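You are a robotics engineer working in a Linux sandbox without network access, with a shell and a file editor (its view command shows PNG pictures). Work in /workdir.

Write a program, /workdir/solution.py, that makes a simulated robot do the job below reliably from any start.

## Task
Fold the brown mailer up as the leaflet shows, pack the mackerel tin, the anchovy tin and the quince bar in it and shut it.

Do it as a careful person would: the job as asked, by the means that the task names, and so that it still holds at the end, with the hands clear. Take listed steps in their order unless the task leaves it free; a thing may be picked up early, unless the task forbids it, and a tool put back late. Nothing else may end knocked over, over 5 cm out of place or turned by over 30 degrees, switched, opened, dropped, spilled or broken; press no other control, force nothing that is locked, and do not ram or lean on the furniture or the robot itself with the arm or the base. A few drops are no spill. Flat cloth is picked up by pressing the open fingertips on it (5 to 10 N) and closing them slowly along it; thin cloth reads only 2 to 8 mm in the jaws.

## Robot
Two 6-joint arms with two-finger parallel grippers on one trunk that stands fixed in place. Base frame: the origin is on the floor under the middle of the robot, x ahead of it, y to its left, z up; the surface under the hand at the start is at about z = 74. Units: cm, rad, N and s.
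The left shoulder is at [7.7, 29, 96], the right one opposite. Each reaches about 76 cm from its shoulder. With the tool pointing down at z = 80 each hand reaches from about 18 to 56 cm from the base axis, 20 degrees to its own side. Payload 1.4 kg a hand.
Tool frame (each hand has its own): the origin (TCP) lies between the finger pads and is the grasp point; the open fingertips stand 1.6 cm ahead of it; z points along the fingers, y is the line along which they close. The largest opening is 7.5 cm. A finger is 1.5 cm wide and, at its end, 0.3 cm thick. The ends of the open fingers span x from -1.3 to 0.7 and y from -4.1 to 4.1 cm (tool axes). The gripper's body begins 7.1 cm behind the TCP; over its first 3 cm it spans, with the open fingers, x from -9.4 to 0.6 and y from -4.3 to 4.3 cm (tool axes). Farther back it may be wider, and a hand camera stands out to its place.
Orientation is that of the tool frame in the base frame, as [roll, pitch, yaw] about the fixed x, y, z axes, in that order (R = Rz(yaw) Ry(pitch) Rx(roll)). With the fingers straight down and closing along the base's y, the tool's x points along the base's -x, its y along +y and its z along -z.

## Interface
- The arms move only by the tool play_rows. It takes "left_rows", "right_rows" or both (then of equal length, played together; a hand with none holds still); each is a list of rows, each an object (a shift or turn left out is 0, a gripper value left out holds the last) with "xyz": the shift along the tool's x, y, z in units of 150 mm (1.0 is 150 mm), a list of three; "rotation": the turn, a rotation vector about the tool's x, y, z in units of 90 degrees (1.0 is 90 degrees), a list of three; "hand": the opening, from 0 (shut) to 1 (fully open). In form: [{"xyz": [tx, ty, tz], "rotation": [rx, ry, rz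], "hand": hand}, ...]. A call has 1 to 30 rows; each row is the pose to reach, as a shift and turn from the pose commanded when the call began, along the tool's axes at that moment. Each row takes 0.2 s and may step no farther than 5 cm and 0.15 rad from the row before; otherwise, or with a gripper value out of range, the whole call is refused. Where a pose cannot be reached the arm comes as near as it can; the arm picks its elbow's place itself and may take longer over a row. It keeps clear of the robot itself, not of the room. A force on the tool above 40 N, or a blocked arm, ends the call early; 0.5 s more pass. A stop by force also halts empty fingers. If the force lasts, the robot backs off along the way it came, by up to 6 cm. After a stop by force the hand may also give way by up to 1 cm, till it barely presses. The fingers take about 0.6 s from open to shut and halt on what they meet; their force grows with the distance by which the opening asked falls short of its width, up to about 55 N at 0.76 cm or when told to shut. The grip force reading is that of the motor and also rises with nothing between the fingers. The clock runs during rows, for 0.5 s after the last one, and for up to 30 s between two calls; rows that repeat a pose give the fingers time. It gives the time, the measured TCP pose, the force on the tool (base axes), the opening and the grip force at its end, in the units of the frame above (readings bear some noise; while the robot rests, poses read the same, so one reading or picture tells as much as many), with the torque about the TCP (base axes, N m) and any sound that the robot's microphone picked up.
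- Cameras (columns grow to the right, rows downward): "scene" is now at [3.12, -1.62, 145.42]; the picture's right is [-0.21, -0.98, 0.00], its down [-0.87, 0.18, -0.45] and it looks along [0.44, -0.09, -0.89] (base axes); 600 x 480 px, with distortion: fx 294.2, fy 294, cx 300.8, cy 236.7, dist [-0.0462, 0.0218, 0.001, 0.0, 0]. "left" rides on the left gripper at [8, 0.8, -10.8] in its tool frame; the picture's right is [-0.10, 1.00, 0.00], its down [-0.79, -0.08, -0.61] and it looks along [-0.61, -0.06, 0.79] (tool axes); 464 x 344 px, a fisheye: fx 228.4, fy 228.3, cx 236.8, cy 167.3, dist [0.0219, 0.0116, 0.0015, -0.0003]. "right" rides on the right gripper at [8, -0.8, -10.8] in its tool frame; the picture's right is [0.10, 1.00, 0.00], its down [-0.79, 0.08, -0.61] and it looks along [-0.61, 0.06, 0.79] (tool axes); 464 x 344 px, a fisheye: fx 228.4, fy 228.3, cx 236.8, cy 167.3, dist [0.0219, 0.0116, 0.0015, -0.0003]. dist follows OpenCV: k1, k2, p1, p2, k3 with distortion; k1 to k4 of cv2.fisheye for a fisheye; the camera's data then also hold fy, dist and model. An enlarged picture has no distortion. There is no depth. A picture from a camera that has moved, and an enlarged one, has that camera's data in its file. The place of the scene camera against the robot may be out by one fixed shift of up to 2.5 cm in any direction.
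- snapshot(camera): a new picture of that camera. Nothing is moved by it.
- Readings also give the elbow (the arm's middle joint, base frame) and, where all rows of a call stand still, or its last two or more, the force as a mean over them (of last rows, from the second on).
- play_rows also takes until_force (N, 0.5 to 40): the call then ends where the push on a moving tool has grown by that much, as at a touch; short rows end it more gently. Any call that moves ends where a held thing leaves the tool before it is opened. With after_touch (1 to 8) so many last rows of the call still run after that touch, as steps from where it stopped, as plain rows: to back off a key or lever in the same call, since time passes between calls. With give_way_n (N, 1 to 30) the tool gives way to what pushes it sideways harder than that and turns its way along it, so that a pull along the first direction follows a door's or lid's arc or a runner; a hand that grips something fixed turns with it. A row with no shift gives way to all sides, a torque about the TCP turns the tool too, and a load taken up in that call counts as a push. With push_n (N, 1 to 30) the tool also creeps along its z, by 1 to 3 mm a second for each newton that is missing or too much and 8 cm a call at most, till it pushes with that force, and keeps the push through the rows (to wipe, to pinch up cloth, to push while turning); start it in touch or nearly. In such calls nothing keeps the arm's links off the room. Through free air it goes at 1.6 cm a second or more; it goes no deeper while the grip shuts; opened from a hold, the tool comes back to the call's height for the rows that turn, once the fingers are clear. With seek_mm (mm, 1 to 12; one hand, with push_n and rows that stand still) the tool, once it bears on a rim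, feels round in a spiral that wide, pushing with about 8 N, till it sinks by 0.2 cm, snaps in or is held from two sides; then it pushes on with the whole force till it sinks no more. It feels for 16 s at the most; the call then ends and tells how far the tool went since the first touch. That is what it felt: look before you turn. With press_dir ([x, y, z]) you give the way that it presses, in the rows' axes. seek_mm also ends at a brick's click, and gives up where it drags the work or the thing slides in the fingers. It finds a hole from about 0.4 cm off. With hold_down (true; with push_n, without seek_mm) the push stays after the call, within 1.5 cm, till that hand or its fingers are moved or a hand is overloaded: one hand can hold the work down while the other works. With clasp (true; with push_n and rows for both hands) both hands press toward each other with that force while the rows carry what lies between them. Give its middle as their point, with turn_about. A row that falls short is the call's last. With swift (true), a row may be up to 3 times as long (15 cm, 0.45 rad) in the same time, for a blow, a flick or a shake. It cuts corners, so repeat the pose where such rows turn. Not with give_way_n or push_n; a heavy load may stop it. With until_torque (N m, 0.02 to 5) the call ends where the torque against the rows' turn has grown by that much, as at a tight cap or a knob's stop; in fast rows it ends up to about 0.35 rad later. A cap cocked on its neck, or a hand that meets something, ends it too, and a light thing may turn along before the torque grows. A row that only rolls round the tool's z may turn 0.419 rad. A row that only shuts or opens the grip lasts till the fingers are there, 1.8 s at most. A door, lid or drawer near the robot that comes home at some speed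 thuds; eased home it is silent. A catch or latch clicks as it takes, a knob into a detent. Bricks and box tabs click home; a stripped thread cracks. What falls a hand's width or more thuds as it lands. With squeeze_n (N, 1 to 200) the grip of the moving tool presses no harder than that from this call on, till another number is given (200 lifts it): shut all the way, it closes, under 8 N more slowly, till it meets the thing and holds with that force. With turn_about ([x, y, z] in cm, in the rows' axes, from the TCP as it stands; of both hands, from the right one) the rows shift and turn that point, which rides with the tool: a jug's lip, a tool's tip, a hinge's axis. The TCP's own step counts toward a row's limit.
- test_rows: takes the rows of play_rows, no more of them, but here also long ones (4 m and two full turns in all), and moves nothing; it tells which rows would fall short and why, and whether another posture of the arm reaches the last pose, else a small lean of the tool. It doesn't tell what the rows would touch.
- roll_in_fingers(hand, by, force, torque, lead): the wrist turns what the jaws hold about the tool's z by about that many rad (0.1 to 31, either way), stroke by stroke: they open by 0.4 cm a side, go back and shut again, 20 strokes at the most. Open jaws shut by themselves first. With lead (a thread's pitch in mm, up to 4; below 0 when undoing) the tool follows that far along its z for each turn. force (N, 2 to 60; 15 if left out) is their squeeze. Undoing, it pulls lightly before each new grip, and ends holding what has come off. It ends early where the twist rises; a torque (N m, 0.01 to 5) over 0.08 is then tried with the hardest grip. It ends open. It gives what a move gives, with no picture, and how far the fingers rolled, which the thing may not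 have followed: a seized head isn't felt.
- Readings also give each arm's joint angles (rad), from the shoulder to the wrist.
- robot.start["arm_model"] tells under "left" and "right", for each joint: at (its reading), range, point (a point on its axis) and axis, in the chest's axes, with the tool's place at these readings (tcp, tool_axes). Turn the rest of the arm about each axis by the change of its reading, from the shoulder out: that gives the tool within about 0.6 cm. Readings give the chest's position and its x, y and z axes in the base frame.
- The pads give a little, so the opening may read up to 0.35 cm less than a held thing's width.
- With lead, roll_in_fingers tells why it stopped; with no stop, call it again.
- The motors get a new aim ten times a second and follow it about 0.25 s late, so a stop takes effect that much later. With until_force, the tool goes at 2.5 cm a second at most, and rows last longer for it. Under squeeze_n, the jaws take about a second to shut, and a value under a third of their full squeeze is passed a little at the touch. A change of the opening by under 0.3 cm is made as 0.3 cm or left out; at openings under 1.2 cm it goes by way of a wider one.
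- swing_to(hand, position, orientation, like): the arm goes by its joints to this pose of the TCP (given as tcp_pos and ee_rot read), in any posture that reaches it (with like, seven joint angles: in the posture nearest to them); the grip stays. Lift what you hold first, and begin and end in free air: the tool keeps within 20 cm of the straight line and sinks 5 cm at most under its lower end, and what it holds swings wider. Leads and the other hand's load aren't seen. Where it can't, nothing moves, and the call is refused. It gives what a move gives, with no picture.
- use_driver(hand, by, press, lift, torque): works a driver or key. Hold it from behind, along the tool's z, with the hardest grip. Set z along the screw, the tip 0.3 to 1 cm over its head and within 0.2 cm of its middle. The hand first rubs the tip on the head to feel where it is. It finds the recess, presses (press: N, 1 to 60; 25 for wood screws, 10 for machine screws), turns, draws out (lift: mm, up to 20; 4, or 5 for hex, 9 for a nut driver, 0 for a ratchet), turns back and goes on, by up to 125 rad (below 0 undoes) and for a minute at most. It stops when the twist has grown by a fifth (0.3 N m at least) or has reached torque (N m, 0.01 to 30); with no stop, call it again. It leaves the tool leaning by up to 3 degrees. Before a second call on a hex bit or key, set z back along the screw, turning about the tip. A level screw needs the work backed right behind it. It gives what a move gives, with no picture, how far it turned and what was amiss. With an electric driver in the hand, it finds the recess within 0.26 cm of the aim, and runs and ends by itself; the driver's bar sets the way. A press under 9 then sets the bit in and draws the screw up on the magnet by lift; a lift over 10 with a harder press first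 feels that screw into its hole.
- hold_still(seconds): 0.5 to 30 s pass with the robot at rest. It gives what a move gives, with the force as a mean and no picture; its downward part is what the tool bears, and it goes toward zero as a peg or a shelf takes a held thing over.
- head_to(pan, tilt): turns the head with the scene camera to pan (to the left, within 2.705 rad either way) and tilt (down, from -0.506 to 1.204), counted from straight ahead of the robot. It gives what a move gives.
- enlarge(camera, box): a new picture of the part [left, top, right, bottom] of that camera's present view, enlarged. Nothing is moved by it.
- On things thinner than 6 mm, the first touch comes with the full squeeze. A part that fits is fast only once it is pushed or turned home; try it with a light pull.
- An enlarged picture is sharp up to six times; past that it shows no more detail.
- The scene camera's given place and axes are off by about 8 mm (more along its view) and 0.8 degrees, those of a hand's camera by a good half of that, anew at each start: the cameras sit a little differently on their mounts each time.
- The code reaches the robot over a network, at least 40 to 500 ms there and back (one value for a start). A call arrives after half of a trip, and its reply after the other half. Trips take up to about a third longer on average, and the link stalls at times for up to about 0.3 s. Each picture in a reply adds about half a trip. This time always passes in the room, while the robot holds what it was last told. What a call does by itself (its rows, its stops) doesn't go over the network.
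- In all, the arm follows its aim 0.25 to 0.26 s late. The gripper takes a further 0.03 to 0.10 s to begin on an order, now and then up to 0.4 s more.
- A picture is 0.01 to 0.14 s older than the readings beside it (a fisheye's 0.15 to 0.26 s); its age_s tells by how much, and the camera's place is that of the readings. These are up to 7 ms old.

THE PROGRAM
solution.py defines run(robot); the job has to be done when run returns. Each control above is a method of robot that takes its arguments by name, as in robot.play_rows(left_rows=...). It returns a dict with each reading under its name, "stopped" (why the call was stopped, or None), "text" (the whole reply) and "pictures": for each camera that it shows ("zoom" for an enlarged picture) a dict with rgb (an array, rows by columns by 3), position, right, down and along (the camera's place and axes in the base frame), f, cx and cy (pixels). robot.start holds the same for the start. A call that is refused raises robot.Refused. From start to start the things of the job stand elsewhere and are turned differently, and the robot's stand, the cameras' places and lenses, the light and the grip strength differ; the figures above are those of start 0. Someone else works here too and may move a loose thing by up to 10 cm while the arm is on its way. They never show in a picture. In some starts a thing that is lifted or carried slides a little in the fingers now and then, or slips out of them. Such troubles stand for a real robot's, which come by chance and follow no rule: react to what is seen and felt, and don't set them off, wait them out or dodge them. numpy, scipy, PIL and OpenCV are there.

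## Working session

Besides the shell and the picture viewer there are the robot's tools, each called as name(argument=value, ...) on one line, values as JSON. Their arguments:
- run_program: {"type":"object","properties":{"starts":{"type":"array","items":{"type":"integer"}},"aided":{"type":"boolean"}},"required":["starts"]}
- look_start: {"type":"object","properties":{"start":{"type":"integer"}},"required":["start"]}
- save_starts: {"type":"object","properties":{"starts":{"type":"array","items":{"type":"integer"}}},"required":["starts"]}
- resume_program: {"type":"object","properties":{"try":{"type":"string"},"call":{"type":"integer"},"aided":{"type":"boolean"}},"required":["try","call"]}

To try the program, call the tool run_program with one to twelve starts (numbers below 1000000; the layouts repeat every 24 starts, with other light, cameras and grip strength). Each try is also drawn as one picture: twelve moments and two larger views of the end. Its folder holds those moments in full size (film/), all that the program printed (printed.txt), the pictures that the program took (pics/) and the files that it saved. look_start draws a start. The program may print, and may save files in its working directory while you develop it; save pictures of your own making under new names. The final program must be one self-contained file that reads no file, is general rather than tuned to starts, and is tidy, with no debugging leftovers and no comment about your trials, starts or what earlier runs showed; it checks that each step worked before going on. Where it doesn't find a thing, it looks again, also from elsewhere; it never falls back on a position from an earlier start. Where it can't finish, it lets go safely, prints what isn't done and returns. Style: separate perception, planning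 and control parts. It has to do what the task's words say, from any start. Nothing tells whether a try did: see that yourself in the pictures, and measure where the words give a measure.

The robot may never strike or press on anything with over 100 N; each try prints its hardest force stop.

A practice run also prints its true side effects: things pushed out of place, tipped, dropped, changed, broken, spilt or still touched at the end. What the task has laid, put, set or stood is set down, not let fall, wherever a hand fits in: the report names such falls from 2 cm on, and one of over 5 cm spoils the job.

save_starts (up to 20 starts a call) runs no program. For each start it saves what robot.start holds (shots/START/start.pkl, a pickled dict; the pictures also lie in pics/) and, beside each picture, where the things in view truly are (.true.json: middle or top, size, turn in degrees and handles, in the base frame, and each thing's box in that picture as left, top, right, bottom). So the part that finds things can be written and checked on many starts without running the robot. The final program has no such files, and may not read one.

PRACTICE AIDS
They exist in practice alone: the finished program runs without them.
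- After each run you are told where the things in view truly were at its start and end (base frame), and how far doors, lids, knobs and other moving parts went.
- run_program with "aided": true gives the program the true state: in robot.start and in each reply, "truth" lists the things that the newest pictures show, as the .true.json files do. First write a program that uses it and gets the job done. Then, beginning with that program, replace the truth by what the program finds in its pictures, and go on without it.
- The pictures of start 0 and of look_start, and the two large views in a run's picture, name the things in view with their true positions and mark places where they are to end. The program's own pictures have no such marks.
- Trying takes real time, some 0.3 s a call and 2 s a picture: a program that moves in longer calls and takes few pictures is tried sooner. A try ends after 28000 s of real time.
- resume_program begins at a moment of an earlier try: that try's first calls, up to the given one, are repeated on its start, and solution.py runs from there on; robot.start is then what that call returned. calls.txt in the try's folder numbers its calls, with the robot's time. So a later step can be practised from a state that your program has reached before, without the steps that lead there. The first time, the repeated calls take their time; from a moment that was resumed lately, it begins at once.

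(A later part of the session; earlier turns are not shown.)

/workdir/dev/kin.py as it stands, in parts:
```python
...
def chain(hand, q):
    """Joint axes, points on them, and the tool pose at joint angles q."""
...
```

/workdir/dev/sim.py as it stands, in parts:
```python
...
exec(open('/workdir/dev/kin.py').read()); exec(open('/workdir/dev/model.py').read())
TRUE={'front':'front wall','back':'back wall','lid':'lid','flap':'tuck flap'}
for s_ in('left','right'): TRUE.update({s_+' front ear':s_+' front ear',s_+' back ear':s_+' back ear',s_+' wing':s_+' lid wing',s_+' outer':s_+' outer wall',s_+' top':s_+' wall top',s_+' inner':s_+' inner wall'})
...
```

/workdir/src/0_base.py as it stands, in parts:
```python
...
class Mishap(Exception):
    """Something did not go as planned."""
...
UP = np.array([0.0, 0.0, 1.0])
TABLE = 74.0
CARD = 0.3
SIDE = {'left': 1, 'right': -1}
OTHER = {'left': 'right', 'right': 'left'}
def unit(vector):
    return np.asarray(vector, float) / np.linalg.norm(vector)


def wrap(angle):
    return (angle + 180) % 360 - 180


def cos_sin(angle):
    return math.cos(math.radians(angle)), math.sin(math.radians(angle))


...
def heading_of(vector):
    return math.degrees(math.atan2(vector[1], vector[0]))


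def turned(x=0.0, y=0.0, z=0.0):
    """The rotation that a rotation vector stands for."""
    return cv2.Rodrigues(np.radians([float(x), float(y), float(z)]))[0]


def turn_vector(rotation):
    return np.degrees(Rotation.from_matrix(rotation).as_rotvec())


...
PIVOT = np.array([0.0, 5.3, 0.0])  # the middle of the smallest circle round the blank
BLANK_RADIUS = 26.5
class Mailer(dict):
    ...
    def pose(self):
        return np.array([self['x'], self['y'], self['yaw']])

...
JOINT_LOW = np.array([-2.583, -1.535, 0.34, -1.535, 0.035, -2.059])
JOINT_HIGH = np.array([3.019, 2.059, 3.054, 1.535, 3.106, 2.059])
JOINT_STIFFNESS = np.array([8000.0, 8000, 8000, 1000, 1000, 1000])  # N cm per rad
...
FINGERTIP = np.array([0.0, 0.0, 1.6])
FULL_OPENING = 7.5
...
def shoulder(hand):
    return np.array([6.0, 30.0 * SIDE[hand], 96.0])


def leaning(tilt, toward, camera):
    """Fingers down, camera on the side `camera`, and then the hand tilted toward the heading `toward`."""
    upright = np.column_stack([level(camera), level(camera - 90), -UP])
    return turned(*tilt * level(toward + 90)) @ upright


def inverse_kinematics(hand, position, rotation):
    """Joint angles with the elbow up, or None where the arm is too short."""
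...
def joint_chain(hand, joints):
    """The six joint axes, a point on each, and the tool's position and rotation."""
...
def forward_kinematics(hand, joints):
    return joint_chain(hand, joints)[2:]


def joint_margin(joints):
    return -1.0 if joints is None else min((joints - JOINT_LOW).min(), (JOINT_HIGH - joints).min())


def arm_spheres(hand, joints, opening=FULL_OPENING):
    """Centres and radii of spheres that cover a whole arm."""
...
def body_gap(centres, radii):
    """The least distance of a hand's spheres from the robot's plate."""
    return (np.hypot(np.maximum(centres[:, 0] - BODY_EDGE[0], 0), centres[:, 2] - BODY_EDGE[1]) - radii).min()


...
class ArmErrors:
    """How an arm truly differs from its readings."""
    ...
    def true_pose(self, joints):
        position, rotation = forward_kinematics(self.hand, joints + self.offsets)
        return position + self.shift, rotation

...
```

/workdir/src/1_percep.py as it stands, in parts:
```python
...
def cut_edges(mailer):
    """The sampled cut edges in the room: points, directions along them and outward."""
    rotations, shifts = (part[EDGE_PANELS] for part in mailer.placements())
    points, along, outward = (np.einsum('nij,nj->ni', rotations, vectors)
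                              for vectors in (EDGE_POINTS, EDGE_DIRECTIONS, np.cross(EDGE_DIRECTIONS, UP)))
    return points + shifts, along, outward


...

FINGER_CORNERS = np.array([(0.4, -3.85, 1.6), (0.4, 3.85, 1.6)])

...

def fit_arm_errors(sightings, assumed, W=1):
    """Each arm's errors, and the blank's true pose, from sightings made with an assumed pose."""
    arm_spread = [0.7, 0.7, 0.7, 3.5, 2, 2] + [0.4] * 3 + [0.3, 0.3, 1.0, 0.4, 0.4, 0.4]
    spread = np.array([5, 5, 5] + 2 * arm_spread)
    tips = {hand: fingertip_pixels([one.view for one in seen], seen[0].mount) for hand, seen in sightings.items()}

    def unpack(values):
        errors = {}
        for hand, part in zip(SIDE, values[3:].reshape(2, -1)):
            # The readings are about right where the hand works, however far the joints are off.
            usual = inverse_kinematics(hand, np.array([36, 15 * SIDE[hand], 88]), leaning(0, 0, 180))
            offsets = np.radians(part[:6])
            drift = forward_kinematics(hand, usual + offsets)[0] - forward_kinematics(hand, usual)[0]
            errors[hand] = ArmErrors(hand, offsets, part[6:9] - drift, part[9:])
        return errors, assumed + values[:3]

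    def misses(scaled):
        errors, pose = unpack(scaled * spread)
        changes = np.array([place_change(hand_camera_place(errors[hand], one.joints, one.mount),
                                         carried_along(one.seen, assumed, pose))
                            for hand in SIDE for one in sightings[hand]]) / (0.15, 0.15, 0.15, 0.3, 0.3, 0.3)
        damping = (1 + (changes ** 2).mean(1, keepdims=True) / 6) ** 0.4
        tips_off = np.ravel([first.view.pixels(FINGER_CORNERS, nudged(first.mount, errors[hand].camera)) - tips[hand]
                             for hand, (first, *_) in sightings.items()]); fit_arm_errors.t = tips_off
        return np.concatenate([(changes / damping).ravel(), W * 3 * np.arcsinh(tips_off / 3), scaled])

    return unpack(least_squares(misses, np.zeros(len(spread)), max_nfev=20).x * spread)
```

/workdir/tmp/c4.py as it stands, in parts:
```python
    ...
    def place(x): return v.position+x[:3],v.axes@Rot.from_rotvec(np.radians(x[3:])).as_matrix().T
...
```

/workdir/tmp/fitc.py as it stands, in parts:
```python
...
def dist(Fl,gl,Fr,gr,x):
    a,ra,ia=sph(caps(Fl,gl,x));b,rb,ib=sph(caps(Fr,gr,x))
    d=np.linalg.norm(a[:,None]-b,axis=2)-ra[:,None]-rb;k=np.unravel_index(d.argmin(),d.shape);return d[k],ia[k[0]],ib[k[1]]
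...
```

```bash
cd /workdir; sed -i 's/(0.4, -3.85, 1.6), (0.4, 3.85, 1.6)/(0.55, -3.74, 1.6), (0.55, 3.74, 1.6)/; s/, assumed, W=1)/, assumed)/; s/; fit_arm_errors.t = tips_off//; s/W \* 3 \* np/3 * np/' src/1_percep.py; grep -h "#" runs/*/printed.txt | sed 's/[0-9.]\+/N/g' | cut -c1-200 | sort | uniq -c | sort -rn | head -20; grep -l "left the tool" runs/*/printed.txt; grep -B1 -A3 "left the tool" runs/0[5-8]*/printed.txt | cut -c1-220 | tail -12; tail -5 runs/081_start23/calls.txt | cut -c1-200
```

```text
     25   # N stops so far: N
     12   # N right hand out of reach, approached as far as the arm can: row N (row N: the arm would meet the other arm; short by N cm and N rad)
      7   # left the tool N
      4   # N the right forearm leant on something, up to N N
      3   # N left hand out of reach, approached as far as the arm can: row N (row N: joint N at its end (N is at the shoulder); short by N cm and N rad)
      3   # N heard: click, click
      1   # N stopped (right hand): the arm was blocked; the commanded pose is now the measured one
      1   # N stopped (left hand): the held thing left the tool; the commanded pose is now the measured one
      1   # N right hand out of reach, approached as far as the arm can: row N (row N: the arm would meet the robot's body; short by N cm and N rad)
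      1   # N right hand out of reach, approached as far as the arm can: row N (row N: the arm can't take that pose from this posture; short by N cm and N rad)
      1   # N right hand out of reach, approached as far as the arm can: row N (row N: joint N at its end (N is at the shoulder); short by N cm and N rad)
runs/029_start23/printed.txt
runs/070_start23/printed.txt
runs/071_start23/printed.txt
runs/073_start23/printed.txt
runs/074_start23/printed.txt
runs/076_start23/printed.txt
runs/077_start23/printed.txt
runs/078_start23/printed.txt
runs/077_start23/printed.txt-    [90.0, 69.5, 110.6] 0.86 42.5
runs/077_start23/printed.txt:   NEW {'stopped in row 3 (right hand)': 'the held thing left the tool; the commanded pose is now the measured one'} ['clock: 283.6', "right joints allow a turn about the tool's z of: [1.396,
runs/077_start23/printed.txt:  # left the tool 3
runs/077_start23/printed.txt-131 8 rt=70 ri=110  |r 10.2,-1.1,1.5 F -1.8,0.5,-9.5 w0.86
runs/077_start23/printed.txt-    [90.0, 69.6, 110.5] 0.86 42.4
runs/077_start23/printed.txt-132 16  |r 10.2,-1.3,1.4 F -1.7,0.4,-17.1 w0.86
--
runs/078_start23/printed.txt-128 low ri=56  |r 10.3,-1.1,1.4 F -1.7,1.0,-4.1 w3.64
runs/078_start23/printed.txt:  # left the tool 6
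runs/078_start23/printed.txt-    [89.8, 69.6, 108.4] 1.25 0.4
runs/078_start23/printed.txt-    [89.9, 69.4, 109.2] 1.04 7.7
runs/078_start23/printed.txt-132 8 rt=69 ri=109  |r 9.8,-1.3,1.3 F -0.6,0.2,-8.0 w1.01
232 554.6 s play_rows
233 556.6 s play_rows
234 558.8 s play_rows
235 559.1 s snapshot
236 559.5 s enlarge
```

```bash
cd /workdir; cat > src/3_plan.py <<'E'
# ======================================================================================
# Planning
# ======================================================================================

@dataclass(frozen=True)
class Aim:
    """A point of the tool is to be at a place and push there with a force. No opening keeps the last one."""
    point: np.ndarray
    rotation: np.ndarray
    force: tuple = (0, 0, 0)
    opening: float = None
    tool_point: tuple = tuple(FINGERTIP)

    @property
    def position(self):
        return self.point - self.rotation @ self.tool_point

    def but(self, **changes):
        return replace(self, **{'opening': None, **changes})

    def slack(self, opening=None):
        return self.but(force=(0, 0, 0), opening=opening)

    def shifted(self, by, opening=None):
        return replace(self.slack(opening), point=self.point + by)

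    def drawn_back(self, distance, opening=None):
        return self.shifted(-distance * self.rotation[:, 2], opening)

    def toward(self, goal, part):
        start = self.position + self.rotation @ goal.tool_point
        return replace(goal, point=start + part * (goal.point - start),
                       rotation=self.rotation @ turned(*part * turn_vector(self.rotation.T @ goal.rotation)),
                       force=np.add(self.force, part * np.subtract(goal.force, self.force)))


@dataclass
class Move:
    """Aims for one hand or both, passed in step with each other."""
    paths: dict
    step: float = 2.0      # cm a row
    turn: float = 8.0      # degrees a row
    wait: int = 0          # rows at rest at the end
    squeeze: float = None  # limit of the grip's force from here on
    holds: tuple = None    # what must be in the fingers afterwards: name, least and most width


FULL_SQUEEZE = 200
PAD = 0.1  # from a fingertip's pad to its middle
FLAT_POSE = np.array([39.0, 12.0, 180.0])     # the front wall lies before the left hand
LID_POSE = np.array([38.0, 7.0, 180.0])       # the right hand reaches under the lid
HALFWAY_POSE = np.array([39.0, 3.0, -120.0])  # the left hand hands over to the right one
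WORK_POSE = np.array([39.0, 0.0, -90.0])      # the front wall faces the robot
SHUTTING_POSE = np.array([42.5, 0.0, -80.0])  # the right wrist can follow the lid down


class Frame:
    """The mailer's frame. For its left side it is mirrored, so that one plan serves both sides:
    the hand `near` works at +x and the hand `far` comes from -x."""

    def __init__(self, pose, side='right'):
        self.near, self.far = side, OTHER[side]
        self.origin = np.array([pose[0], pose[1], TABLE])
        self.axes = turned(z=pose[2]) @ np.diag([-SIDE[side], 1, 1])
        self.tool_mirror = np.diag([1, -SIDE[side], 1])

    def point(self, x, y, z=0.0):
        return self.origin + self.axes @ (x, y, z)

    def local(self, point):
        return self.axes.T @ (point - self.origin)

    def aim(self, point, rotation, force=(0, 0, 0), opening=None, tool_point=FINGERTIP):
        return Aim(self.point(*point), self.axes @ rotation @ self.tool_mirror, self.axes @ force, opening,
                   self.tool_mirror @ tool_point)


def finger(offset):
    """The tool point at the tip of a finger that stands this far along the tool's y."""
    return FINGERTIP + (0, offset, 0)


def feasible(hand, aim, margin=0.1):
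    joints = inverse_kinematics(hand, aim.position, aim.rotation)
    return joint_margin(joints) > margin and joints[2] > 0.65 and body_gap(*arm_spheres(hand, joints)) > 1.3


def rest_aim(hand):
    return Aim(np.array([27.0, 42.0 * SIDE[hand], 94.0]), leaning(0, 0, 180))


def plan_rest(*hands):
    yield Move({hand: [rest_aim(hand)] for hand in hands or SIDE}, step=4.5)


def plan_press(hand, aim, above):
    """Sets the shut fingers down and lets the force of the aim grow."""
    yield Move({hand: [aim.shifted(above * UP, 0), aim.shifted(1.7 * UP)]}, step=4)
    yield Move({hand: [aim.but(force=-4 * UP), aim]}, step=0.8)


def plan_lift_off(hand, aim, distance=6):
    yield Move({hand: [aim.slack(), aim.shifted(UP), aim.shifted(UP).drawn_back(distance)]})


def plan_let_go(hand, aim, opening=3.3, distance=9):
    yield Move({hand: [aim.slack()] + [aim.slack(opening)] * 3 + [aim.drawn_back(distance)]}, squeeze=FULL_SQUEEZE)


def calibration_aims(hand, mailer, count=13):
    """Postures in free air, as unlike each other as can be, from which the hand's camera shows the blank."""
    target, options = Frame(mailer.pose).point(*PIVOT), []
    for x, y, z, tilt, toward, camera in itertools.product(
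            (35, 45), (2, 16), (83, 89), (15, 35, 55), (80, 130, 180), range(0, 360, 45)):
        aim = Aim(np.array([x, y * SIDE[hand], z]), leaning(tilt, toward * SIDE[hand], camera))
        sight = aim.rotation.T @ (target - aim.position) - (8, 0, -10.8)
        if unit(sight) @ (-0.7, 0, 0.71) > 0.7 and feasible(hand, aim, 0.15):
            joints = inverse_kinematics(hand, aim.position, aim.rotation)
            centres, radii = arm_spheres(hand, joints)
            if (centres[:, 2] - radii).min() > TABLE + 6 and (centres[:, 0] + radii).max() < 57:
                options.append((unit(sight) @ (-0.45, 0, 0.89), joints * (1, 1, 1, 1, 2, 0.7), aim))
    chosen = [max(options, key=lambda option: option[0])]
    while len(chosen) < count:
        chosen.append(max(options, key=lambda option: option[0] ** 3 * min(np.linalg.norm(option[1] - other[1])
                                                                           for other in chosen)))
    return [aim for _, _, aim in sorted(chosen, key=lambda option: option[1][5])]


# ---- Moving the goods

GRASP_TILT, GRASP_HEIGHT = 25, 0.35


def on_table(place, height=0.0):
    return np.array([place[0], place[1], TABLE + height])


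def hand_for(place):
    return 'left' if place[1] > 0 else 'right'


def reaching(hand, point):
    """The hand leaning toward its shoulder, the more the farther off the point is."""
    way = (shoulder(hand) - point)[:2]
    return leaning(np.interp(np.linalg.norm(way), (40, 54, 64, 72), (12, 35, 48, 63)), heading_of(way), heading_of(way))


def grasp_aim(place, heading, lift=0.0):
    return Aim(on_table(place, GRASP_HEIGHT + lift), leaning(GRASP_TILT, heading, heading))


def grasp_heading(hand, place):
    """The camera's side for a grasp across a good at this place; None if the hand cannot take it there."""
    homeward = heading_of(shoulder(hand) - on_table(place))
    for heading in sorted((place[2], place[2] + 180), key=lambda heading: abs(wrap(heading - homeward))):
        if all(feasible(hand, grasp_aim(place, heading, lift)) for lift in (0, 4, 8)):
            return heading
    return None


def out_of_the_way(place):
    """Whether a good lies outside the room that the blank and the hands sweep."""
    pivot = Frame(FLAT_POSE).point(*PIVOT)
    nearest = pivot[0], np.clip(place[1], pivot[1] - 10, pivot[1])
    return math.dist(place[:2], nearest) > BLANK_RADIUS + 7 and abs(place[1]) > 27


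def clearance(place, mailer, others):
    """How far a good's middle would be from the mailer and from the rim of other goods."""
    card = np.linalg.norm(cut_edges(mailer)[0][:, :2] - place[:2], axis=1).min()
    middle = math.dist(place[:2], mailer.pose[:2]) - 10
    return min([card, middle] + [math.dist(place[:2], other[:2]) - 5 for other in others])


def parking_place(place, mailer, others, sliding):
    """A free place out of the way, within easy reach, with the good's length toward the shoulder."""
    hand = hand_for(place)

    def merit(spot):
        way = np.linspace(place[:2], spot[:2], 9)[2 if sliding else 8:]
        room = [min(clearance(point, mailer, others), 7.5) for point in way]
        return 10 * room[-1] + 6 * min(room) - math.dist(place[:2], spot[:2]) + 25 * out_of_the_way(spot * (1, 0.94, 1))

    spots = [np.array([x, y * SIDE[hand], heading_of(shoulder(hand) - (x, y * SIDE[hand], 0))])
             for x in range(39, 52, 3) for y in range(21 if sliding else 39, 52, 3)]
    return max(spots, key=merit)


def sliding_aim(hand, good, place):
    point = on_table(place, good.height)
    return Aim(point, reaching(hand, point), -min(good.squeeze - 0.5, 6) * UP)


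def plan_slide(hand, good, place, goal):
    """Draws a good over the table with a fingertip on its top."""
    yield from plan_press(hand, sliding_aim(hand, good, place), 4)
    aims = [sliding_aim(hand, good, point) for point in np.linspace(place, goal, 5)]
    pull = 2.5 * unit(aims[-1].point - aims[0].point)
    yield Move({hand: [aim.but(force=aim.force + pull) for aim in aims]}, step=1.5)
    yield Move({hand: [aims[-1].slack(), aims[-1].shifted(7 * UP)]})


def plan_grasp(hand, good, place, heading):
    aim, holds = grasp_aim(place, heading), (good.name, good.width - 0.5, good.width + 0.3)
    yield Move({hand: [aim.shifted(3.5 * UP, FULL_OPENING)] * 2 + [aim.but(force=-2 * UP)]}, step=1)
    yield Move({hand: [aim.but(opening=good.width + 1.2)]}, squeeze=good.squeeze)
    yield Move({hand: [aim.but(opening=0)]}, wait=18, holds=holds)
    yield Move({hand: [aim.shifted(2 * UP)]}, step=1, holds=holds)


def plan_carry(hand, good, place, heading, goal, goal_heading, lift=2.0):
    """Carries a good low over the table, turning it the way that the wrist can go."""
    ends = [wrap(angle - heading_of(shoulder(hand) - on_table(at))) for at, angle in ((place, heading), (goal, goal_heading))]
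    aims = [grasp_aim(at, heading_of(shoulder(hand) - on_table(at)) + roll, lift)
            for at, roll in zip(np.linspace(place[:2], goal[:2], 6), np.linspace(*ends, 6))]
    yield Move({hand: aims}, step=2.5, holds=(good.name, good.width - 0.5, good.width + 0.3))


def carrying_height(place, goal, others):
    way = np.linspace(place[:2], goal[:2], 12)
    return 4.0 if any(np.linalg.norm(way - other[:2], axis=1).min() < 12 for other in others) else 2.0


def plan_set_down(hand, good, aim):
    yield Move({hand: [aim.shifted(UP), aim.but(force=-3 * UP)]}, step=1)
    yield Move({hand: [aim.slack(good.width + 0.9)] * 4 + [aim.shifted(3 * UP)]}, squeeze=FULL_SQUEEZE)
    yield Move({hand: [aim.shifted(7 * UP).drawn_back(3)]})


def beside_box(hand, pose):
    """Where a good waits before it is lifted over the side wall: x, y and the camera's side."""
    return np.array([*Frame(pose, hand).point(17.5, 0)[:2], pose[2] - 90])


def plan_into_box(hand, good, pose, spot, floor):
    """Lifts a good over the side wall and sets it down with the grip at `spot` of the base."""
    frame, heading = Frame(pose), pose[2] - 90
    beside, holds = beside_box(hand, pose), (good.name, good.width - 0.5, good.width + 0.3)
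    above, inside = frame.point(spot[0], spot[1] - 0.9), frame.point(*spot)
    yield Move({hand: [grasp_aim(beside, heading, 8), grasp_aim(above, heading, 8)]}, step=3, holds=holds)
    yield Move({hand: [grasp_aim((above + inside) / 2, heading, 5)]}, step=1)
    yield from plan_set_down(hand, good, grasp_aim(inside, heading, floor))


# ---- Sliding the flat blank

FINGER_SPOTS = [(0, -9), (0, 9.5), (0, 19), (0, 28)] + [(m * x, y) for m in (1, -1) for x, y in (
    (7, -9.5), (12.5, -9.3), (12.5, 9.3), (7.5, 3.5), (7.5, -3.5), (13.5, 3.5), (13.5, -3.5), (20.5, 3), (20.5, -3),
    (7, 9.5), (6.5, 16), (6.5, 22), (5, 28))]


def poses_between(pose, goal, part, count):
    """Poses for part of the way to a goal, turning about the pivot."""
    start, end = (np.append(Frame(p).point(*PIVOT)[:2], pose[2] + wrap(p[2] - pose[2])) for p in (pose, goal))
    return [np.append(Frame(p).point(*-PIVOT)[:2], p[2]) for p in np.linspace(start, start + part * (end - start), count)]


def sliding_tracks(pose, goal):
    """Tracks for two fingertips, far apart on the blank, that take it as far as they can toward a goal."""
    if np.linalg.norm(Frame(pose).point(*PIVOT) - Frame(goal).point(*PIVOT)) > 9:
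        goal = np.append(Frame(goal).point(*PIVOT)[:2] - (turned(z=pose[2]) @ PIVOT)[:2], pose[2])
    turn, options = abs(wrap(goal[2] - pose[2])), []
    for part in np.array([1, 0.75, 0.5, 0.3]) * min(1.25, 75 / max(turn, 1)):
        frames = [Frame(p) for p in poses_between(pose, goal, part, 2 + int(turn * part / 12))]
        tracks = [np.array([frame.point(*spot, CARD) for frame in frames]) for spot in FINGER_SPOTS]
        left, right = ([track for track in tracks if 30 < track[:, 0].min() and track[:, 0].max() < 54
                        and (track[:, 1] * SIDE[hand]).min() > -6
                        and all(feasible(hand, Aim(p, reaching(hand, p))) for p in track[[0, -1]])] for hand in SIDE)
        options += [(part * min(np.linalg.norm(a[0] - b[0]), 34) ** 1.5, {'left': a, 'right': b})
                    for a, b in itertools.product(left, right) if (a[:, 1] - b[:, 1]).min() > 15]
    if not options:
        raise Mishap('the blank lies out of reach')
    return max(options, key=lambda option: option[0])[1]


def plan_slide_blank(pose, goal, press=6):
    paths = {}
    for hand, track in sliding_tracks(pose, goal).items():
        ways = np.gradient(track, axis=0)
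        ways /= np.maximum(np.linalg.norm(ways, axis=1, keepdims=True), 0.3)
        paths[hand] = [Aim(point, reaching(hand, point), press * (0.4 * way - UP)) for point, way in zip(track, ways)]
    yield Move({hand: [path[0].shifted(6 * UP, 0), path[0].shifted(1.5 * UP)] for hand, path in paths.items()}, step=4)
    yield Move({hand: [path[0].but(force=-press * UP)] for hand, path in paths.items()}, step=0.8)
    yield Move(paths)
    yield Move({hand: [path[-1].slack(), path[-1].shifted(5 * UP)] for hand, path in paths.items()})


# ---- The front and back walls. Card springs back by almost half, so each crease is bent far past its angle.

FRONT_WALL = ('front wall', 0.1, 1.2)


def plan_lift_front_edge(pose, attempt):
    """The right hand holds the back wall down while a left fingertip pushes against the blank's front
    edge and takes it up by friction. The back crease gives, and the edge stays clear of the table."""
    frame, x, radius = Frame(pose), (2.5, 4, -2.5)[attempt % 3], 19.06

    def at_edge(out, z, force=(0, 0), angle=0):
        rotation = turned(x=angle / 4) @ turned(z=12) @ turned(y=8) @ leaning(10, -90, 0)
        return frame.aim((x, 6.4 - out, z), rotation, (0, *force), FULL_OPENING, finger(FULL_OPENING / 2 + PAD))

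    def on_arc(angle, push=8.0, lift=1.5, gap=0.0):
        c, s = cos_sin(angle)
        return at_edge((radius + gap) * c, (radius + gap) * s, (push * c + lift * s, lift * c - push * s), angle)

    def holding(brace=0):
        return frame.aim((x, 9.5, CARD), leaning(25, 90, 0), (0, -brace, -22))

    yield from plan_press('right', holding(), 7)
    yield Move({'left': [at_edge(radius + 2.5, 6), at_edge(radius + 1.4, 1.2)]}, step=4)
    yield Move({'left': [at_edge(radius + 1.4, 0, (0, -4))]}, step=1)
    yield Move({'left': [at_edge(radius, 0, (9, -3))], 'right': [holding(4)]}, step=0.7)
    yield Move({'left': [on_arc(angle) for angle in (0, 1, 2.5, *np.linspace(5, 54, 8))]}, step=3)
    yield Move({'left': [on_arc(54, 0, 0), on_arc(54, 0, 0, 2.5)], 'right': [holding()]}, step=1.5)


def front_wall_aim(frame, angle, radius=3.0, press=0.0, opening=None):
    """The left hand's hold on the front wall. Past the upright it draws the blank toward itself."""
    c, s = cos_sin(angle)
    drawn = np.clip(0.12 * (angle - 80), 0, 7)
    return frame.aim((2.5, -6.4 - (radius + 2) * c - drawn, CARD / 2 + (radius + 2) * s), leaning(90 - angle, -90, 0),
                     (0, 0, -press), opening, FINGERTIP - 2 * UP)


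def plan_take_front_edge(pose, holder):
    frame = Frame(pose)

    def under(out, z, opening=FULL_OPENING):
        return frame.aim((2.5, -6.4 - out, z), leaning(45, -90, 0), opening=opening, tool_point=finger(opening / 2 + PAD))

    yield Move({'left': [under(11, 9), under(8, 1.2), under(5.5, 1.2), under(3.2, 3)]}, step=3)
    yield from plan_lift_off('right', holder)
    yield Move({'left': [under(3.2, 3, opening) for opening in (6, 4.5, 3, 1.5, 0)]}, wait=4, squeeze=FULL_SQUEEZE,
               holds=FRONT_WALL)
    yield from plan_rest('right')


def plan_fold_front_wall(pose):
    frame = Frame(pose)

    def at(*args, **kwargs):
        return front_wall_aim(frame, *args, **kwargs)

    yield Move({'left': [at(angle, 3.5) for angle in (45, 60, 75, 90)] + [at(100, 3.5, 3)]})
    yield Move({'left': [at(80, 3.5), at(58, 3.5)] + [at(58, 3.5, opening=1.9)] * 2 + [at(58), at(58, opening=0)]},
               wait=3, holds=FRONT_WALL)
    yield Move({'left': [at(angle, press=2) for angle in (75, 90, 105, 120, 138)]})
    yield Move({'left': [at(145, press=12), at(150, press=18), at(154, press=23)]}, step=0.7, wait=3)
    yield Move({'left': [at(140, press=2), at(120), at(100), at(85, press=2)]}, holds=FRONT_WALL)


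def front_grip(frame, angle, radius=3.2, press=0.0, opening=None, tilt=26):
    """The far hand's hold on the standing front wall, leaning away from the other hand."""
    c, s = cos_sin(angle)
    return frame.aim((-3.3, -6.4 - radius * c, CARD / 2 + radius * s), turned(x=90 - angle) @ leaning(tilt, 180, 180),
                     (0, 0, -press), opening)


def plan_grip_front(hand, frame, angle, upright=90, press=0, tilt=26):
    yield Move({hand: [front_grip(frame, angle, radius, opening=3.8, tilt=tilt) for radius in (12, 8, 3.2)]}, step=3)
    yield Move({hand: [front_grip(frame, angle, opening=0, tilt=tilt)]}, wait=4, squeeze=FULL_SQUEEZE, holds=FRONT_WALL)
    yield Move({hand: [front_grip(frame, upright, press=press, tilt=tilt)]}, step=1.5)


def plan_slide_box(hand, aim, pose, goal):
    """Slides the mailer by the wall that a hand holds."""
    frame = Frame(pose)
    point, rotation = frame.local(aim.point), frame.axes.T @ aim.rotation
    poses = np.linspace(pose, (*goal[:2], pose[2] + wrap(goal[2] - pose[2])), 7)
    aims = [Frame(p).aim(point + 0.2 * UP, rotation, tool_point=aim.tool_point) for p in poses]
    yield Move({hand: aims + [aims[-1].but(force=-3 * UP)]}, turn=6, holds=FRONT_WALL)


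def back_wall_aim(frame, angle, radius, push=0.0, press=0.0):
    """The right hand's shut fingers on the outside of the back wall, or of the lid beyond it."""
    c, s = cos_sin(angle)
    return frame.aim((1.5, 6.4 + radius * c + 0.4 * s, CARD / 2 + radius * s - 0.2 * c),
                     leaning(np.interp(angle, (90, 150), (45, 8)), 90, 0), (0, -push * s, push * c - press), 0)


def plan_reach_under_lid(pose):
    frame = Frame(pose)
    under = [frame.aim((1.5, y, z), leaning(45, 90, 0), opening=0) for y, z in ((34.4, 7), (33.4, 1), (29.4, 1))]
    yield Move({'right': under + [back_wall_aim(frame, 14, 21)]}, step=3)


def plan_fold_back_wall(pose, angle, attempt):
    frame = Frame(pose)

    def at(*args):
        return back_wall_aim(frame, *args)

    def holding(y=-2.5, z=CARD, press=0, tilt=35):
        return frame.aim((1.5, y, z), leaning(tilt, -90, 0), (0, 0, -press))

    yield from plan_press('left', holding(press=20, tilt=5 if angle < 40 else 25), 8.2)
    yield Move({'left': [holding(press=20)]}, step=3)
    if angle < 40:
        yield Move({'right': [at(a, 21, 0.5) for a in range(25, 80, 10)] + [at(80, 15, 1)]}, step=3)
    else:
        yield Move({'right': [at(angle - 25, 16), at(angle - 15, 11)]}, step=4)
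    yield Move({'right': [at(85, 9, 2), at(90, 5.2, 3), at(105, 5.2, 4), at(120, 5.2, 4), at(135, 5.2, 5), at(138, 5.2, 5, 5)]})
    yield Move({'left': [holding(), holding(-3, 1.5), holding(-6.5, 7.5), holding(-21, 8)]}, step=3)
    yield Move({'right': [at(145, 5.2, 4, 10), at(155, 5.2, 4, 12), at(165, 5.2, 4, 14 + 3 * attempt)]}, step=0.6, wait=3)
    yield Move({'right': [at(150, 5.2, 3), at(135, 5.2, 2), at(120, 5.2, 1), at(100, 5.2), at(80, 5.2), at(35, 14)]}, step=1.5)


# ---- The ears and the side walls

END = {'front': -1, 'back': 1}


def base_hold(frame):
    return frame.aim((-4.5, -1.5, CARD), turned(x=20) @ leaning(15, 180, -100), (0, 0, -15))


def plan_fold_ear(frame, end, wall):
    """Shut fingers push an ear round until it lies against its wall, which stands at the angle `wall`."""
    sign = END[end]
    postures = {'back': ((35, 35, 27, 27), (0, -15, -65, -90), (260, 240, 215, 205)),
                'front': ((15, 18, 20, 14), (0, -20, -45, 0), (195, 210, 215, 190))}[end]

    def at(angle, push=0.0, z=2.6, radius=4.2):
        c, s = cos_sin(angle)
        hinge = np.array([10, sign * (6.4 + 2.6 * cos_sin(wall)[0]), z])
        outside = np.array([s, sign * c, 0])
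        rotation = leaning(*(np.interp(angle, (0, 45, 110, 170), values) for values in postures))
        return frame.aim(hinge + radius * np.array([c, -sign * s, 0]) + 0.5 * outside, rotation, -push * outside, 0)

    yield Move({frame.near: [at(0, z=12, radius=9), at(-55).drawn_back(7), at(-55)]}, step=3)
    yield Move({frame.near: [at(angle, 1.5) for angle in np.linspace(-25, 175, 11)]})
    yield Move({frame.near: [at(angle) for angle in (150, 125, 100, 75)] + [at(60, z=8, radius=7)]}, step=2.5)


def plan_right_wall(frame, end, wall):
    """The fingers' slanted edges stroke an ear down by its top, which sets the ear's wall upright."""
    def at(angle, press=0.0, pull=0.0, above=0.0):
        c, s = cos_sin(angle)
        y = 6.4 + 5.9 * c - 3.3 * s
        opening = min(FULL_OPENING, y + 0.3)
        return frame.aim((10.6, END[end] * (y - opening / 2 - 0.2), 5.9 * s + 3.3 * c + above), leaning(45, 0, 180),
                         (0, -END[end] * pull, -press), opening, (-2.7, 0, -0.55))

    yield Move({frame.near: [at(wall, above=4), at(wall, above=1.5)]}, step=3, wait=1)
    yield Move({frame.near: [at(wall, 4)]}, step=0.6)
    yield Move({frame.near: [at(angle, 5, 1) for angle in np.linspace(wall, 95, 7)[1:]]})
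    yield Move({frame.near: [at(85, above=0.5), at(80, above=4)]}, step=1.5)


def side_aim(frame, x, z, tilt, force=(0, 0), opening=0.0, pad=0.0, back=22.0):
    """At a side wall, leaning outward by `tilt` and away from the lid by `back`. The place is that of
    the outer fingertip if `pad` is -1, of the inner one if it is 1."""
    return frame.aim((x, -1, z), turned(y=tilt) @ leaning(back, -90, -90), (force[0], 0, force[1]), opening,
                     finger(pad * opening / 2))


def plan_reach_under_side(frame):
    """The far hand tilts the box by its front wall, and the near one slips under the flat side."""
    grip, corner = front_grip(frame, 88), frame.point(-23, 6.4)
    tilt = frame.axes @ turned(x=-6) @ turned(y=-4) @ frame.axes.T
    yield Move({frame.near: [side_aim(frame, 27, 11, 30, back=5)]}, step=4)
    yield Move({frame.far: [grip, grip.but(point=corner + tilt @ (grip.point - corner), rotation=tilt @ grip.rotation)]}, step=1)
    yield Move({frame.near: [side_aim(frame, x, 1, 45, back=5) for x in (26, 21.5)]}, step=3)
    yield Move({frame.far: [grip, front_grip(frame, 90, press=15)]}, step=1)


def plan_roll_side(frame):
    """Raises the outer wall and rolls the inner one over the ears, down between the two fingers."""
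    def braced(force):
        return front_grip(frame, 90).but(force=frame.axes @ (force, 0, -15))

    def raising(angle):
        c, s = cos_sin(angle)
        return side_aim(frame, 10.33 + 9.9 * c + 0.35 * s, 0.15 + 9.9 * s - 0.35 * c, 45, (-1.5 * s, 1.5 * c),
                        back=np.interp(angle, (20, 70), (5, 22)))

    def over(angle, push):
        c, s = cos_sin(angle)
        radius = np.interp(angle, (30, 90), (3.6, 5.4))
        return side_aim(frame, 10.33 - radius * s + 0.35 * c, 6.45 + radius * c + 0.2 * s, 45 - angle / 6,
                        (-push * c - s, -push * s), np.interp(angle, (20, 60, 90), (0, 6, 6.6)), 1)

    def down(angle):
        c, s = cos_sin(angle)
        tilt = np.interp(angle, (0, 70), (30, 0))
        opening = (4.9 * c + 0.85 + 0.1 * s) / cos_sin(tilt)[0]
        return side_aim(frame, 10.48, 6.4 - 4.9 * s - opening * cos_sin(tilt)[1], tilt,
                        (-2, -np.interp(angle, (0, 55, 75), (4, 2.5, 7))), opening, -1)

    yield Move({frame.near: [raising(angle) for angle in range(15, 91, 15)]})
    yield Move({frame.near: [over(0, 4), over(15, 6), over(30, 5)], frame.far: [braced(5)]}, step=1)
    yield Move({frame.near: [over(angle, 4) for angle in (45, 60, 75, 90)], frame.far: [braced(0)]}, step=1)
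    yield Move({frame.near: [down(angle) for angle in (0, 15, 30, 42, 52, 60)]}, step=0.5, turn=3)
    yield Move({frame.near: [down(angle) for angle in (66, 70, 74, 78, 82, 86)]}, wait=1)


def plan_lock_side(frame, squeeze):
    """Squeezes the double wall low down until its tabs are over the slots, and rubs them down into these."""
    def shut(z, press):
        return side_aim(frame, 10, z, 0, (-1, -press))

    def loose(z, lift=0):
        return side_aim(frame, 10.48, z, 0, (-1.5, lift), 1.6, -1)

    yield Move({frame.near: [shut(1.8, 0)]}, wait=6, squeeze=squeeze)
    yield Move({frame.near: [shut(1.3, 16), shut(1, 28)]}, step=0.7, wait=2)
    yield Move({frame.near: [shut(1.3, 0), loose(1.3), loose(1.3), loose(2.2, 3)]}, step=0.7)


# ---- The lid

PINCHING_LID = leaning(60, 0, 182)


def wing_aim(frame, angle, push=0.0, radius=3.7, z=11.3, opening=None):
    """The front finger on the outside of a wing; the other finger passes behind the lid."""
    c, s = cos_sin(angle)
    outside = np.array([s, c, 0])
    if opening is None:
        opening = np.interp(angle, (0, 60, 100, 150), (0, 6, 6, 4))
    rotation = turned(z=np.interp(angle, (40, 120), (-20, 0))) @ leaning(60, 0, np.interp(angle, (60, 140), (205, 182)))
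    return frame.aim(np.array([9.2 + radius * c, 6.4 - radius * s, z]) + 0.3 * outside, rotation, -push * outside,
                     opening, finger(-opening / 2))


def plan_fold_wing(frame):
    """Pushes a wing round and squeezes it flat against the lid."""
    def at(*args, **kwargs):
        return wing_aim(frame, *args, **kwargs)

    yield Move({frame.near: [at(0, radius=11, z=15), at(-25, radius=9, z=13), at(-35, radius=4.7)]}, step=3)
    yield Move({frame.near: [at(angle, 4.5) for angle in (-5, 10, 25, 40)]
                + [at(angle, 3) for angle in (60, 80, 100, 115, 130, 145)]}, step=1)
    yield Move({frame.near: [at(160, radius=3.3, opening=1.9), at(180, radius=2.5, opening=0)]}, wait=5, squeeze=30,
               holds=('lid with its wing', 0.38, 1.6))


def plan_leave_wing(frame):
    yield Move({frame.near: [wing_aim(frame, angle, radius=radius, opening=opening) for angle, radius, opening in (
        (160, 3, 2.3), (140, 3.7, 4.5), (120, 4, 6.8), (85, 5, 6.8), (45, 9, 6.8))]}, step=1.5, squeeze=FULL_SQUEEZE)


def plan_take_lid(frame):
    """Moves the right hand's hold on the lid and its flattened wing farther from the hinge."""
    yield Move({'right': [wing_aim(frame, angle, radius=radius, z=z, opening=opening) for angle, radius, z, opening in (
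        (160, 3, 11.3, 2.3), (135, 3.8, 11.3, 4.5), (135, 3.8, 15.3, 4.5), (160, 3.5, 14.8, 1.9), (180, 3.3, 14.6, 0))]},
               step=1, wait=4, squeeze=FULL_SQUEEZE, holds=('lid with its wing', 0.38, 1.6))


def lid_hold(frame, angle, press=8.0, brace=0.0, opening=None, x=6.2):
    """The right hand's hold on the lid, pressing through the hinge so that the box stays put."""
    hinge = FINGERTIP - 7.9 * PINCHING_LID.T @ UP
    return frame.aim((x, 6.4, 6.45), turned(x=angle) @ PINCHING_LID, (0, -brace, -press), opening, hinge)


def flap_aim(frame, lid, flap, push=0.0, radius=3.6, gap=0.0, x=-1.5):
    """The left hand's shut fingers on the outside of the tuck flap."""
    (c, s), (flap_c, flap_s) = cos_sin(lid), cos_sin(lid + flap)
    outside = np.array([0, flap_c, flap_s])
    point = np.array([x, 6.4 - 12.44 * s - radius * flap_s, 6.45 + 12.44 * c + radius * flap_c]) + (0.45 + gap) * outside
    return frame.aim(point, turned(x=0.4 * (lid + flap - 90)) @ leaning(50, 180, 180), -push * outside, 0)


def lid_top_aim(frame, hand, along, lid, press=0.0):
    c, s = cos_sin(lid)
    x, toward, camera = (-3, 180, 250) if hand == 'left' else (5, 0, -70)
    return frame.aim((x, 6.4 - along * s, 6.7 + along * c), leaning(35, toward, camera), (0, 0, -press), 0)


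def plan_lower_lid(frame):
    yield Move({'right': [lid_hold(frame, 0)]})
    yield from plan_let_go('left', front_grip(frame, 90), 3, 6)
    yield Move({'left': [flap_aim(frame, 50, 0, gap=3, x=-20)]}, step=3)
    yield Move({'right': [lid_hold(frame, angle) for angle in (10, 20, 30, 40, 48)]}, holds=('lid with its wing', 0.38, 1.6))


def plan_tuck_flap(frame, lid):
    """Folds the flap past the square and keeps it so while the lid comes down, until its edge is inside."""
    flaps, lids = range(0, 121, 15), (56, 62, 68, 74)
    yield Move({'left': [flap_aim(frame, lid, 0, gap=3)]}, step=3)
    yield Move({'left': [flap_aim(frame, lid, min(flap, 115), 4.5) for flap in flaps],
                'right': [lid_hold(frame, 48, 10, -5 * cos_sin(lid + flap)[0]) for flap in flaps]}, step=1)
    yield Move({'left': [flap_aim(frame, angle, 115, 4, 3.3) for angle in lids],
                'right': [lid_hold(frame, angle, 10, 5) for angle in lids]}, step=1)


def plan_press_lid_home(frame):
    """The left hand holds the box down by its hinge while the right one slips out and presses the lid shut."""
    holding, front = lid_top_aim(frame, 'left', 1.8, 75, 10), lid_top_aim(frame, 'right', 10, 75)
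    yield Move({'left': [flap_aim(frame, 73, 100, radius=3), flap_aim(frame, 73, 98, radius=3, gap=2),
                         flap_aim(frame, 65, 50, radius=3, gap=2), lid_top_aim(frame, 'left', 10, 75).shifted(3 * UP)],
                'right': [lid_hold(frame, 74, 5)]})
    yield from plan_press('left', holding, 2.5)
    yield Move({'right': [lid_hold(frame, 72, 0)] + [lid_hold(frame, 72, 0, opening=1.5)] * 2 + [lid_hold(frame, 72, 0, x=15)],
                'left': [holding.but(force=frame.axes @ (-3, 0, -10))]}, squeeze=FULL_SQUEEZE)
    yield Move({'right': [front.shifted(frame.axes @ (10, 0, 4), 0), front.shifted(3 * UP)]}, step=3)
    yield Move({'right': [lid_top_aim(frame, 'right', 10, lid, press) for lid, press in ((75, 2), (83, 5), (91, 12))],
                'left': [lid_top_aim(frame, 'left', 1.8, 90, 4)]}, step=1, wait=2)
    yield from plan_lift_off('left', lid_top_aim(frame, 'left', 1.8, 90))
    yield from plan_lift_off('right', lid_top_aim(frame, 'right', 10, 90))


E
cat > src/4_arms.py <<'E'
# ======================================================================================
# Control
# ======================================================================================

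class Arms:
    """Plays moves. The joints are springs, so a force is had by commanding past the aim."""

    ROW_SHIFT, ROW_TURN, ROWS_A_CALL = 4.8, 8.3, 30

    def __init__(self, robot):
        self.robot = robot
        self.readings = robot.start
        self.errors = {hand: ArmErrors(hand) for hand in SIDE}
        self.commanded = {hand: self.read_pose(hand) for hand in SIDE}
        self.aims = {hand: self.present_aim(hand) for hand in SIDE}
        self.clicks = 0

    def call(self, name, **arguments):
        try:
            reply = getattr(self.robot, name)(**arguments)
        except self.robot.Refused as refusal:
            raise Mishap(f'{name} was refused: {refusal}') from refusal
        if 'left_tcp_pos' in reply:
            self.readings = reply
        self.clicks += str(reply.get('heard')).count('click')
        return reply

    def read_pose(self, hand):
        return (np.array(self.readings[f'{hand}_tcp_pos'], float),
                Rotation.from_euler('xyz', self.readings[f'{hand}_ee_rot']).as_matrix())

    def joints(self, hand):
        joints = inverse_kinematics(hand, *self.read_pose(hand))
        return np.delete(self.readings[f'{hand}_joint angles'], 2) if joints is None else joints

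    def opening(self, hand):
        return self.readings[f'{hand}_grip_width']

    def present_aim(self, hand):
        position, rotation = self.errors[hand].true_pose(self.joints(hand))
        return Aim(position + rotation @ FINGERTIP, rotation)

    def joints_for(self, hand, aim):
        """The joint angles to command for an aim."""
        errors = self.errors[hand]
        joints = errors.joints_for(aim.position, aim.rotation)
        if joint_margin(joints) < -0.2:
            raise Mishap(f'the {hand} hand cannot reach {np.round(aim.point, 1)}')
        axes, points, _, _ = joint_chain(hand, joints + errors.offsets)
        give = np.cross(axes, aim.point - errors.shift - points) @ aim.force / JOINT_STIFFNESS
        return np.clip(joints + give, JOINT_LOW + 0.01, JOINT_HIGH - 0.01)

    def command_for(self, hand, aim):
        return forward_kinematics(hand, self.joints_for(hand, aim))

    @staticmethod
    def rows_needed(starts, ends, shift, turn):
        return max([1] + [math.ceil(max(np.linalg.norm(end[0] - starts[hand][0]) / shift,
                                        np.linalg.norm(turn_vector(starts[hand][1].T @ end[1])) / turn))
                          for hand, end in ends.items()])

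    def swing(self, hand, aim):
        joints = self.joints_for(hand, aim)
        position, rotation = forward_kinematics(hand, joints)
        reply = self.call('swing_to', hand=hand, position=position.tolist(), like=np.insert(joints, 2, 0).tolist(),
                          orientation=Rotation.from_matrix(rotation).as_euler('xyz').tolist())
        self.commanded[hand], self.aims[hand] = (position, rotation), aim
        self.check(reply, [hand])

    def check(self, reply, hands):
        if reply['stopped'] or 'out of reach' in reply['text']:
            for hand in hands:
                self.commanded[hand], self.aims[hand] = self.read_pose(hand), self.present_aim(hand)
            raise Mishap(reply['stopped'] or 'a hand fell short of its aim')

    def rows_of(self, move):
        """A move cut into rows, each an aim for every hand that takes part."""
        rows, last = [], self.aims
        for index in range(max(map(len, move.paths.values()))):
            goals = {hand: path[min(index, len(path) - 1)] for hand, path in move.paths.items()}
            count = self.rows_needed(*({hand: self.command_for(hand, aims[hand]) for hand in goals} for aims in (last, goals)),
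                                     move.step, move.turn)
            rows += [{hand: last[hand].toward(goal, row / count) for hand, goal in goals.items()}
                     for row in range(1, count + 1)]
            last = goals
        return rows + rows[-1:] * move.wait

    def play_some(self, rows, squeeze):
        """Plays as many of the rows as one call takes, and gives the rest."""
        hands, poses, used = list(rows[0]), [self.commanded], [0]
        while used[-1] < len(rows) and len(poses) <= self.ROWS_A_CALL:
            goals = {hand: self.command_for(hand, aim) for hand, aim in rows[used[-1]].items()}
            count = self.rows_needed(poses[-1], goals, self.ROW_SHIFT, self.ROW_TURN)
            steps = {hand: Aim(*poses[-1][hand]).toward(Aim(*goal), 1 / count) for hand, goal in goals.items()}
            poses.append({hand: (step.point, step.rotation, rows[used[-1]][hand].opening) for hand, step in steps.items()})
            used.append(used[-1] + (count == 1))
        arguments = {f'{hand}_rows': [self.as_row(hand, *pose[hand]) for pose in poses[1:]] for hand in hands}
        if squeeze:
            arguments['squeeze_n'] = squeeze
        reply = self.call('play_rows', **arguments)
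        if 'left the tool' in str(reply['stopped']) and len(hands) == 1 and 0.1 < self.opening(hands[0]) < 3.5:
            # Card that gives way between the fingers stops the call, too.
            self.commanded[hands[0]] = self.read_pose(hands[0])
            stopped_in = next((int(word) for word in reply['stopped'].split() if word.isdigit()), 1)
            return rows[used[min(stopped_in, len(used)) - 1]:]
        self.check(reply, hands)
        for hand in hands:
            self.commanded[hand], self.aims[hand] = poses[-1][hand][:2], rows[max(used[-1] - 1, 0)][hand]
        return rows[used[-1]:]

    def play(self, move):
        rows = self.rows_of(move)
        for _ in range(len(rows) + 3):
            rows = rows and self.play_some(rows, move.squeeze)
        if rows:
            raise Mishap('a move keeps being stopped')
        if move.holds:
            name, least, most = move.holds
            hand = next(iter(move.paths))
            if not least <= self.opening(hand) <= most:
                raise Mishap(f'the {hand} fingers stand {self.opening(hand)} cm apart, which does not fit the {name}')

    def run(self, *plans):
        for move in itertools.chain(*plans):
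            self.play(move)

    def withdraw(self):
        """Lets go, backs off along the fingers and takes both hands to rest."""
        for hand in sorted(SIDE, key=lambda hand: -self.present_aim(hand).point[2]):
            here = self.aims[hand] = self.present_aim(hand)
            if np.linalg.norm(here.point - rest_aim(hand).point) > 3:
                opening = min(self.opening(hand) + 1.5, FULL_OPENING) if self.opening(hand) > 0.1 else 0
                clear = here.drawn_back(8)
                for plan in (plan_let_go(hand, here, opening, 8), [Move({hand: [clear.shifted((0, 10 * SIDE[hand], 3))]}, 3)]):
                    try:
                        self.run(plan)
                    except Mishap as mishap:
                        print(f'While backing off: {mishap}')
            self.swing(hand, rest_aim(hand))


E
```

```text
(no output)
```

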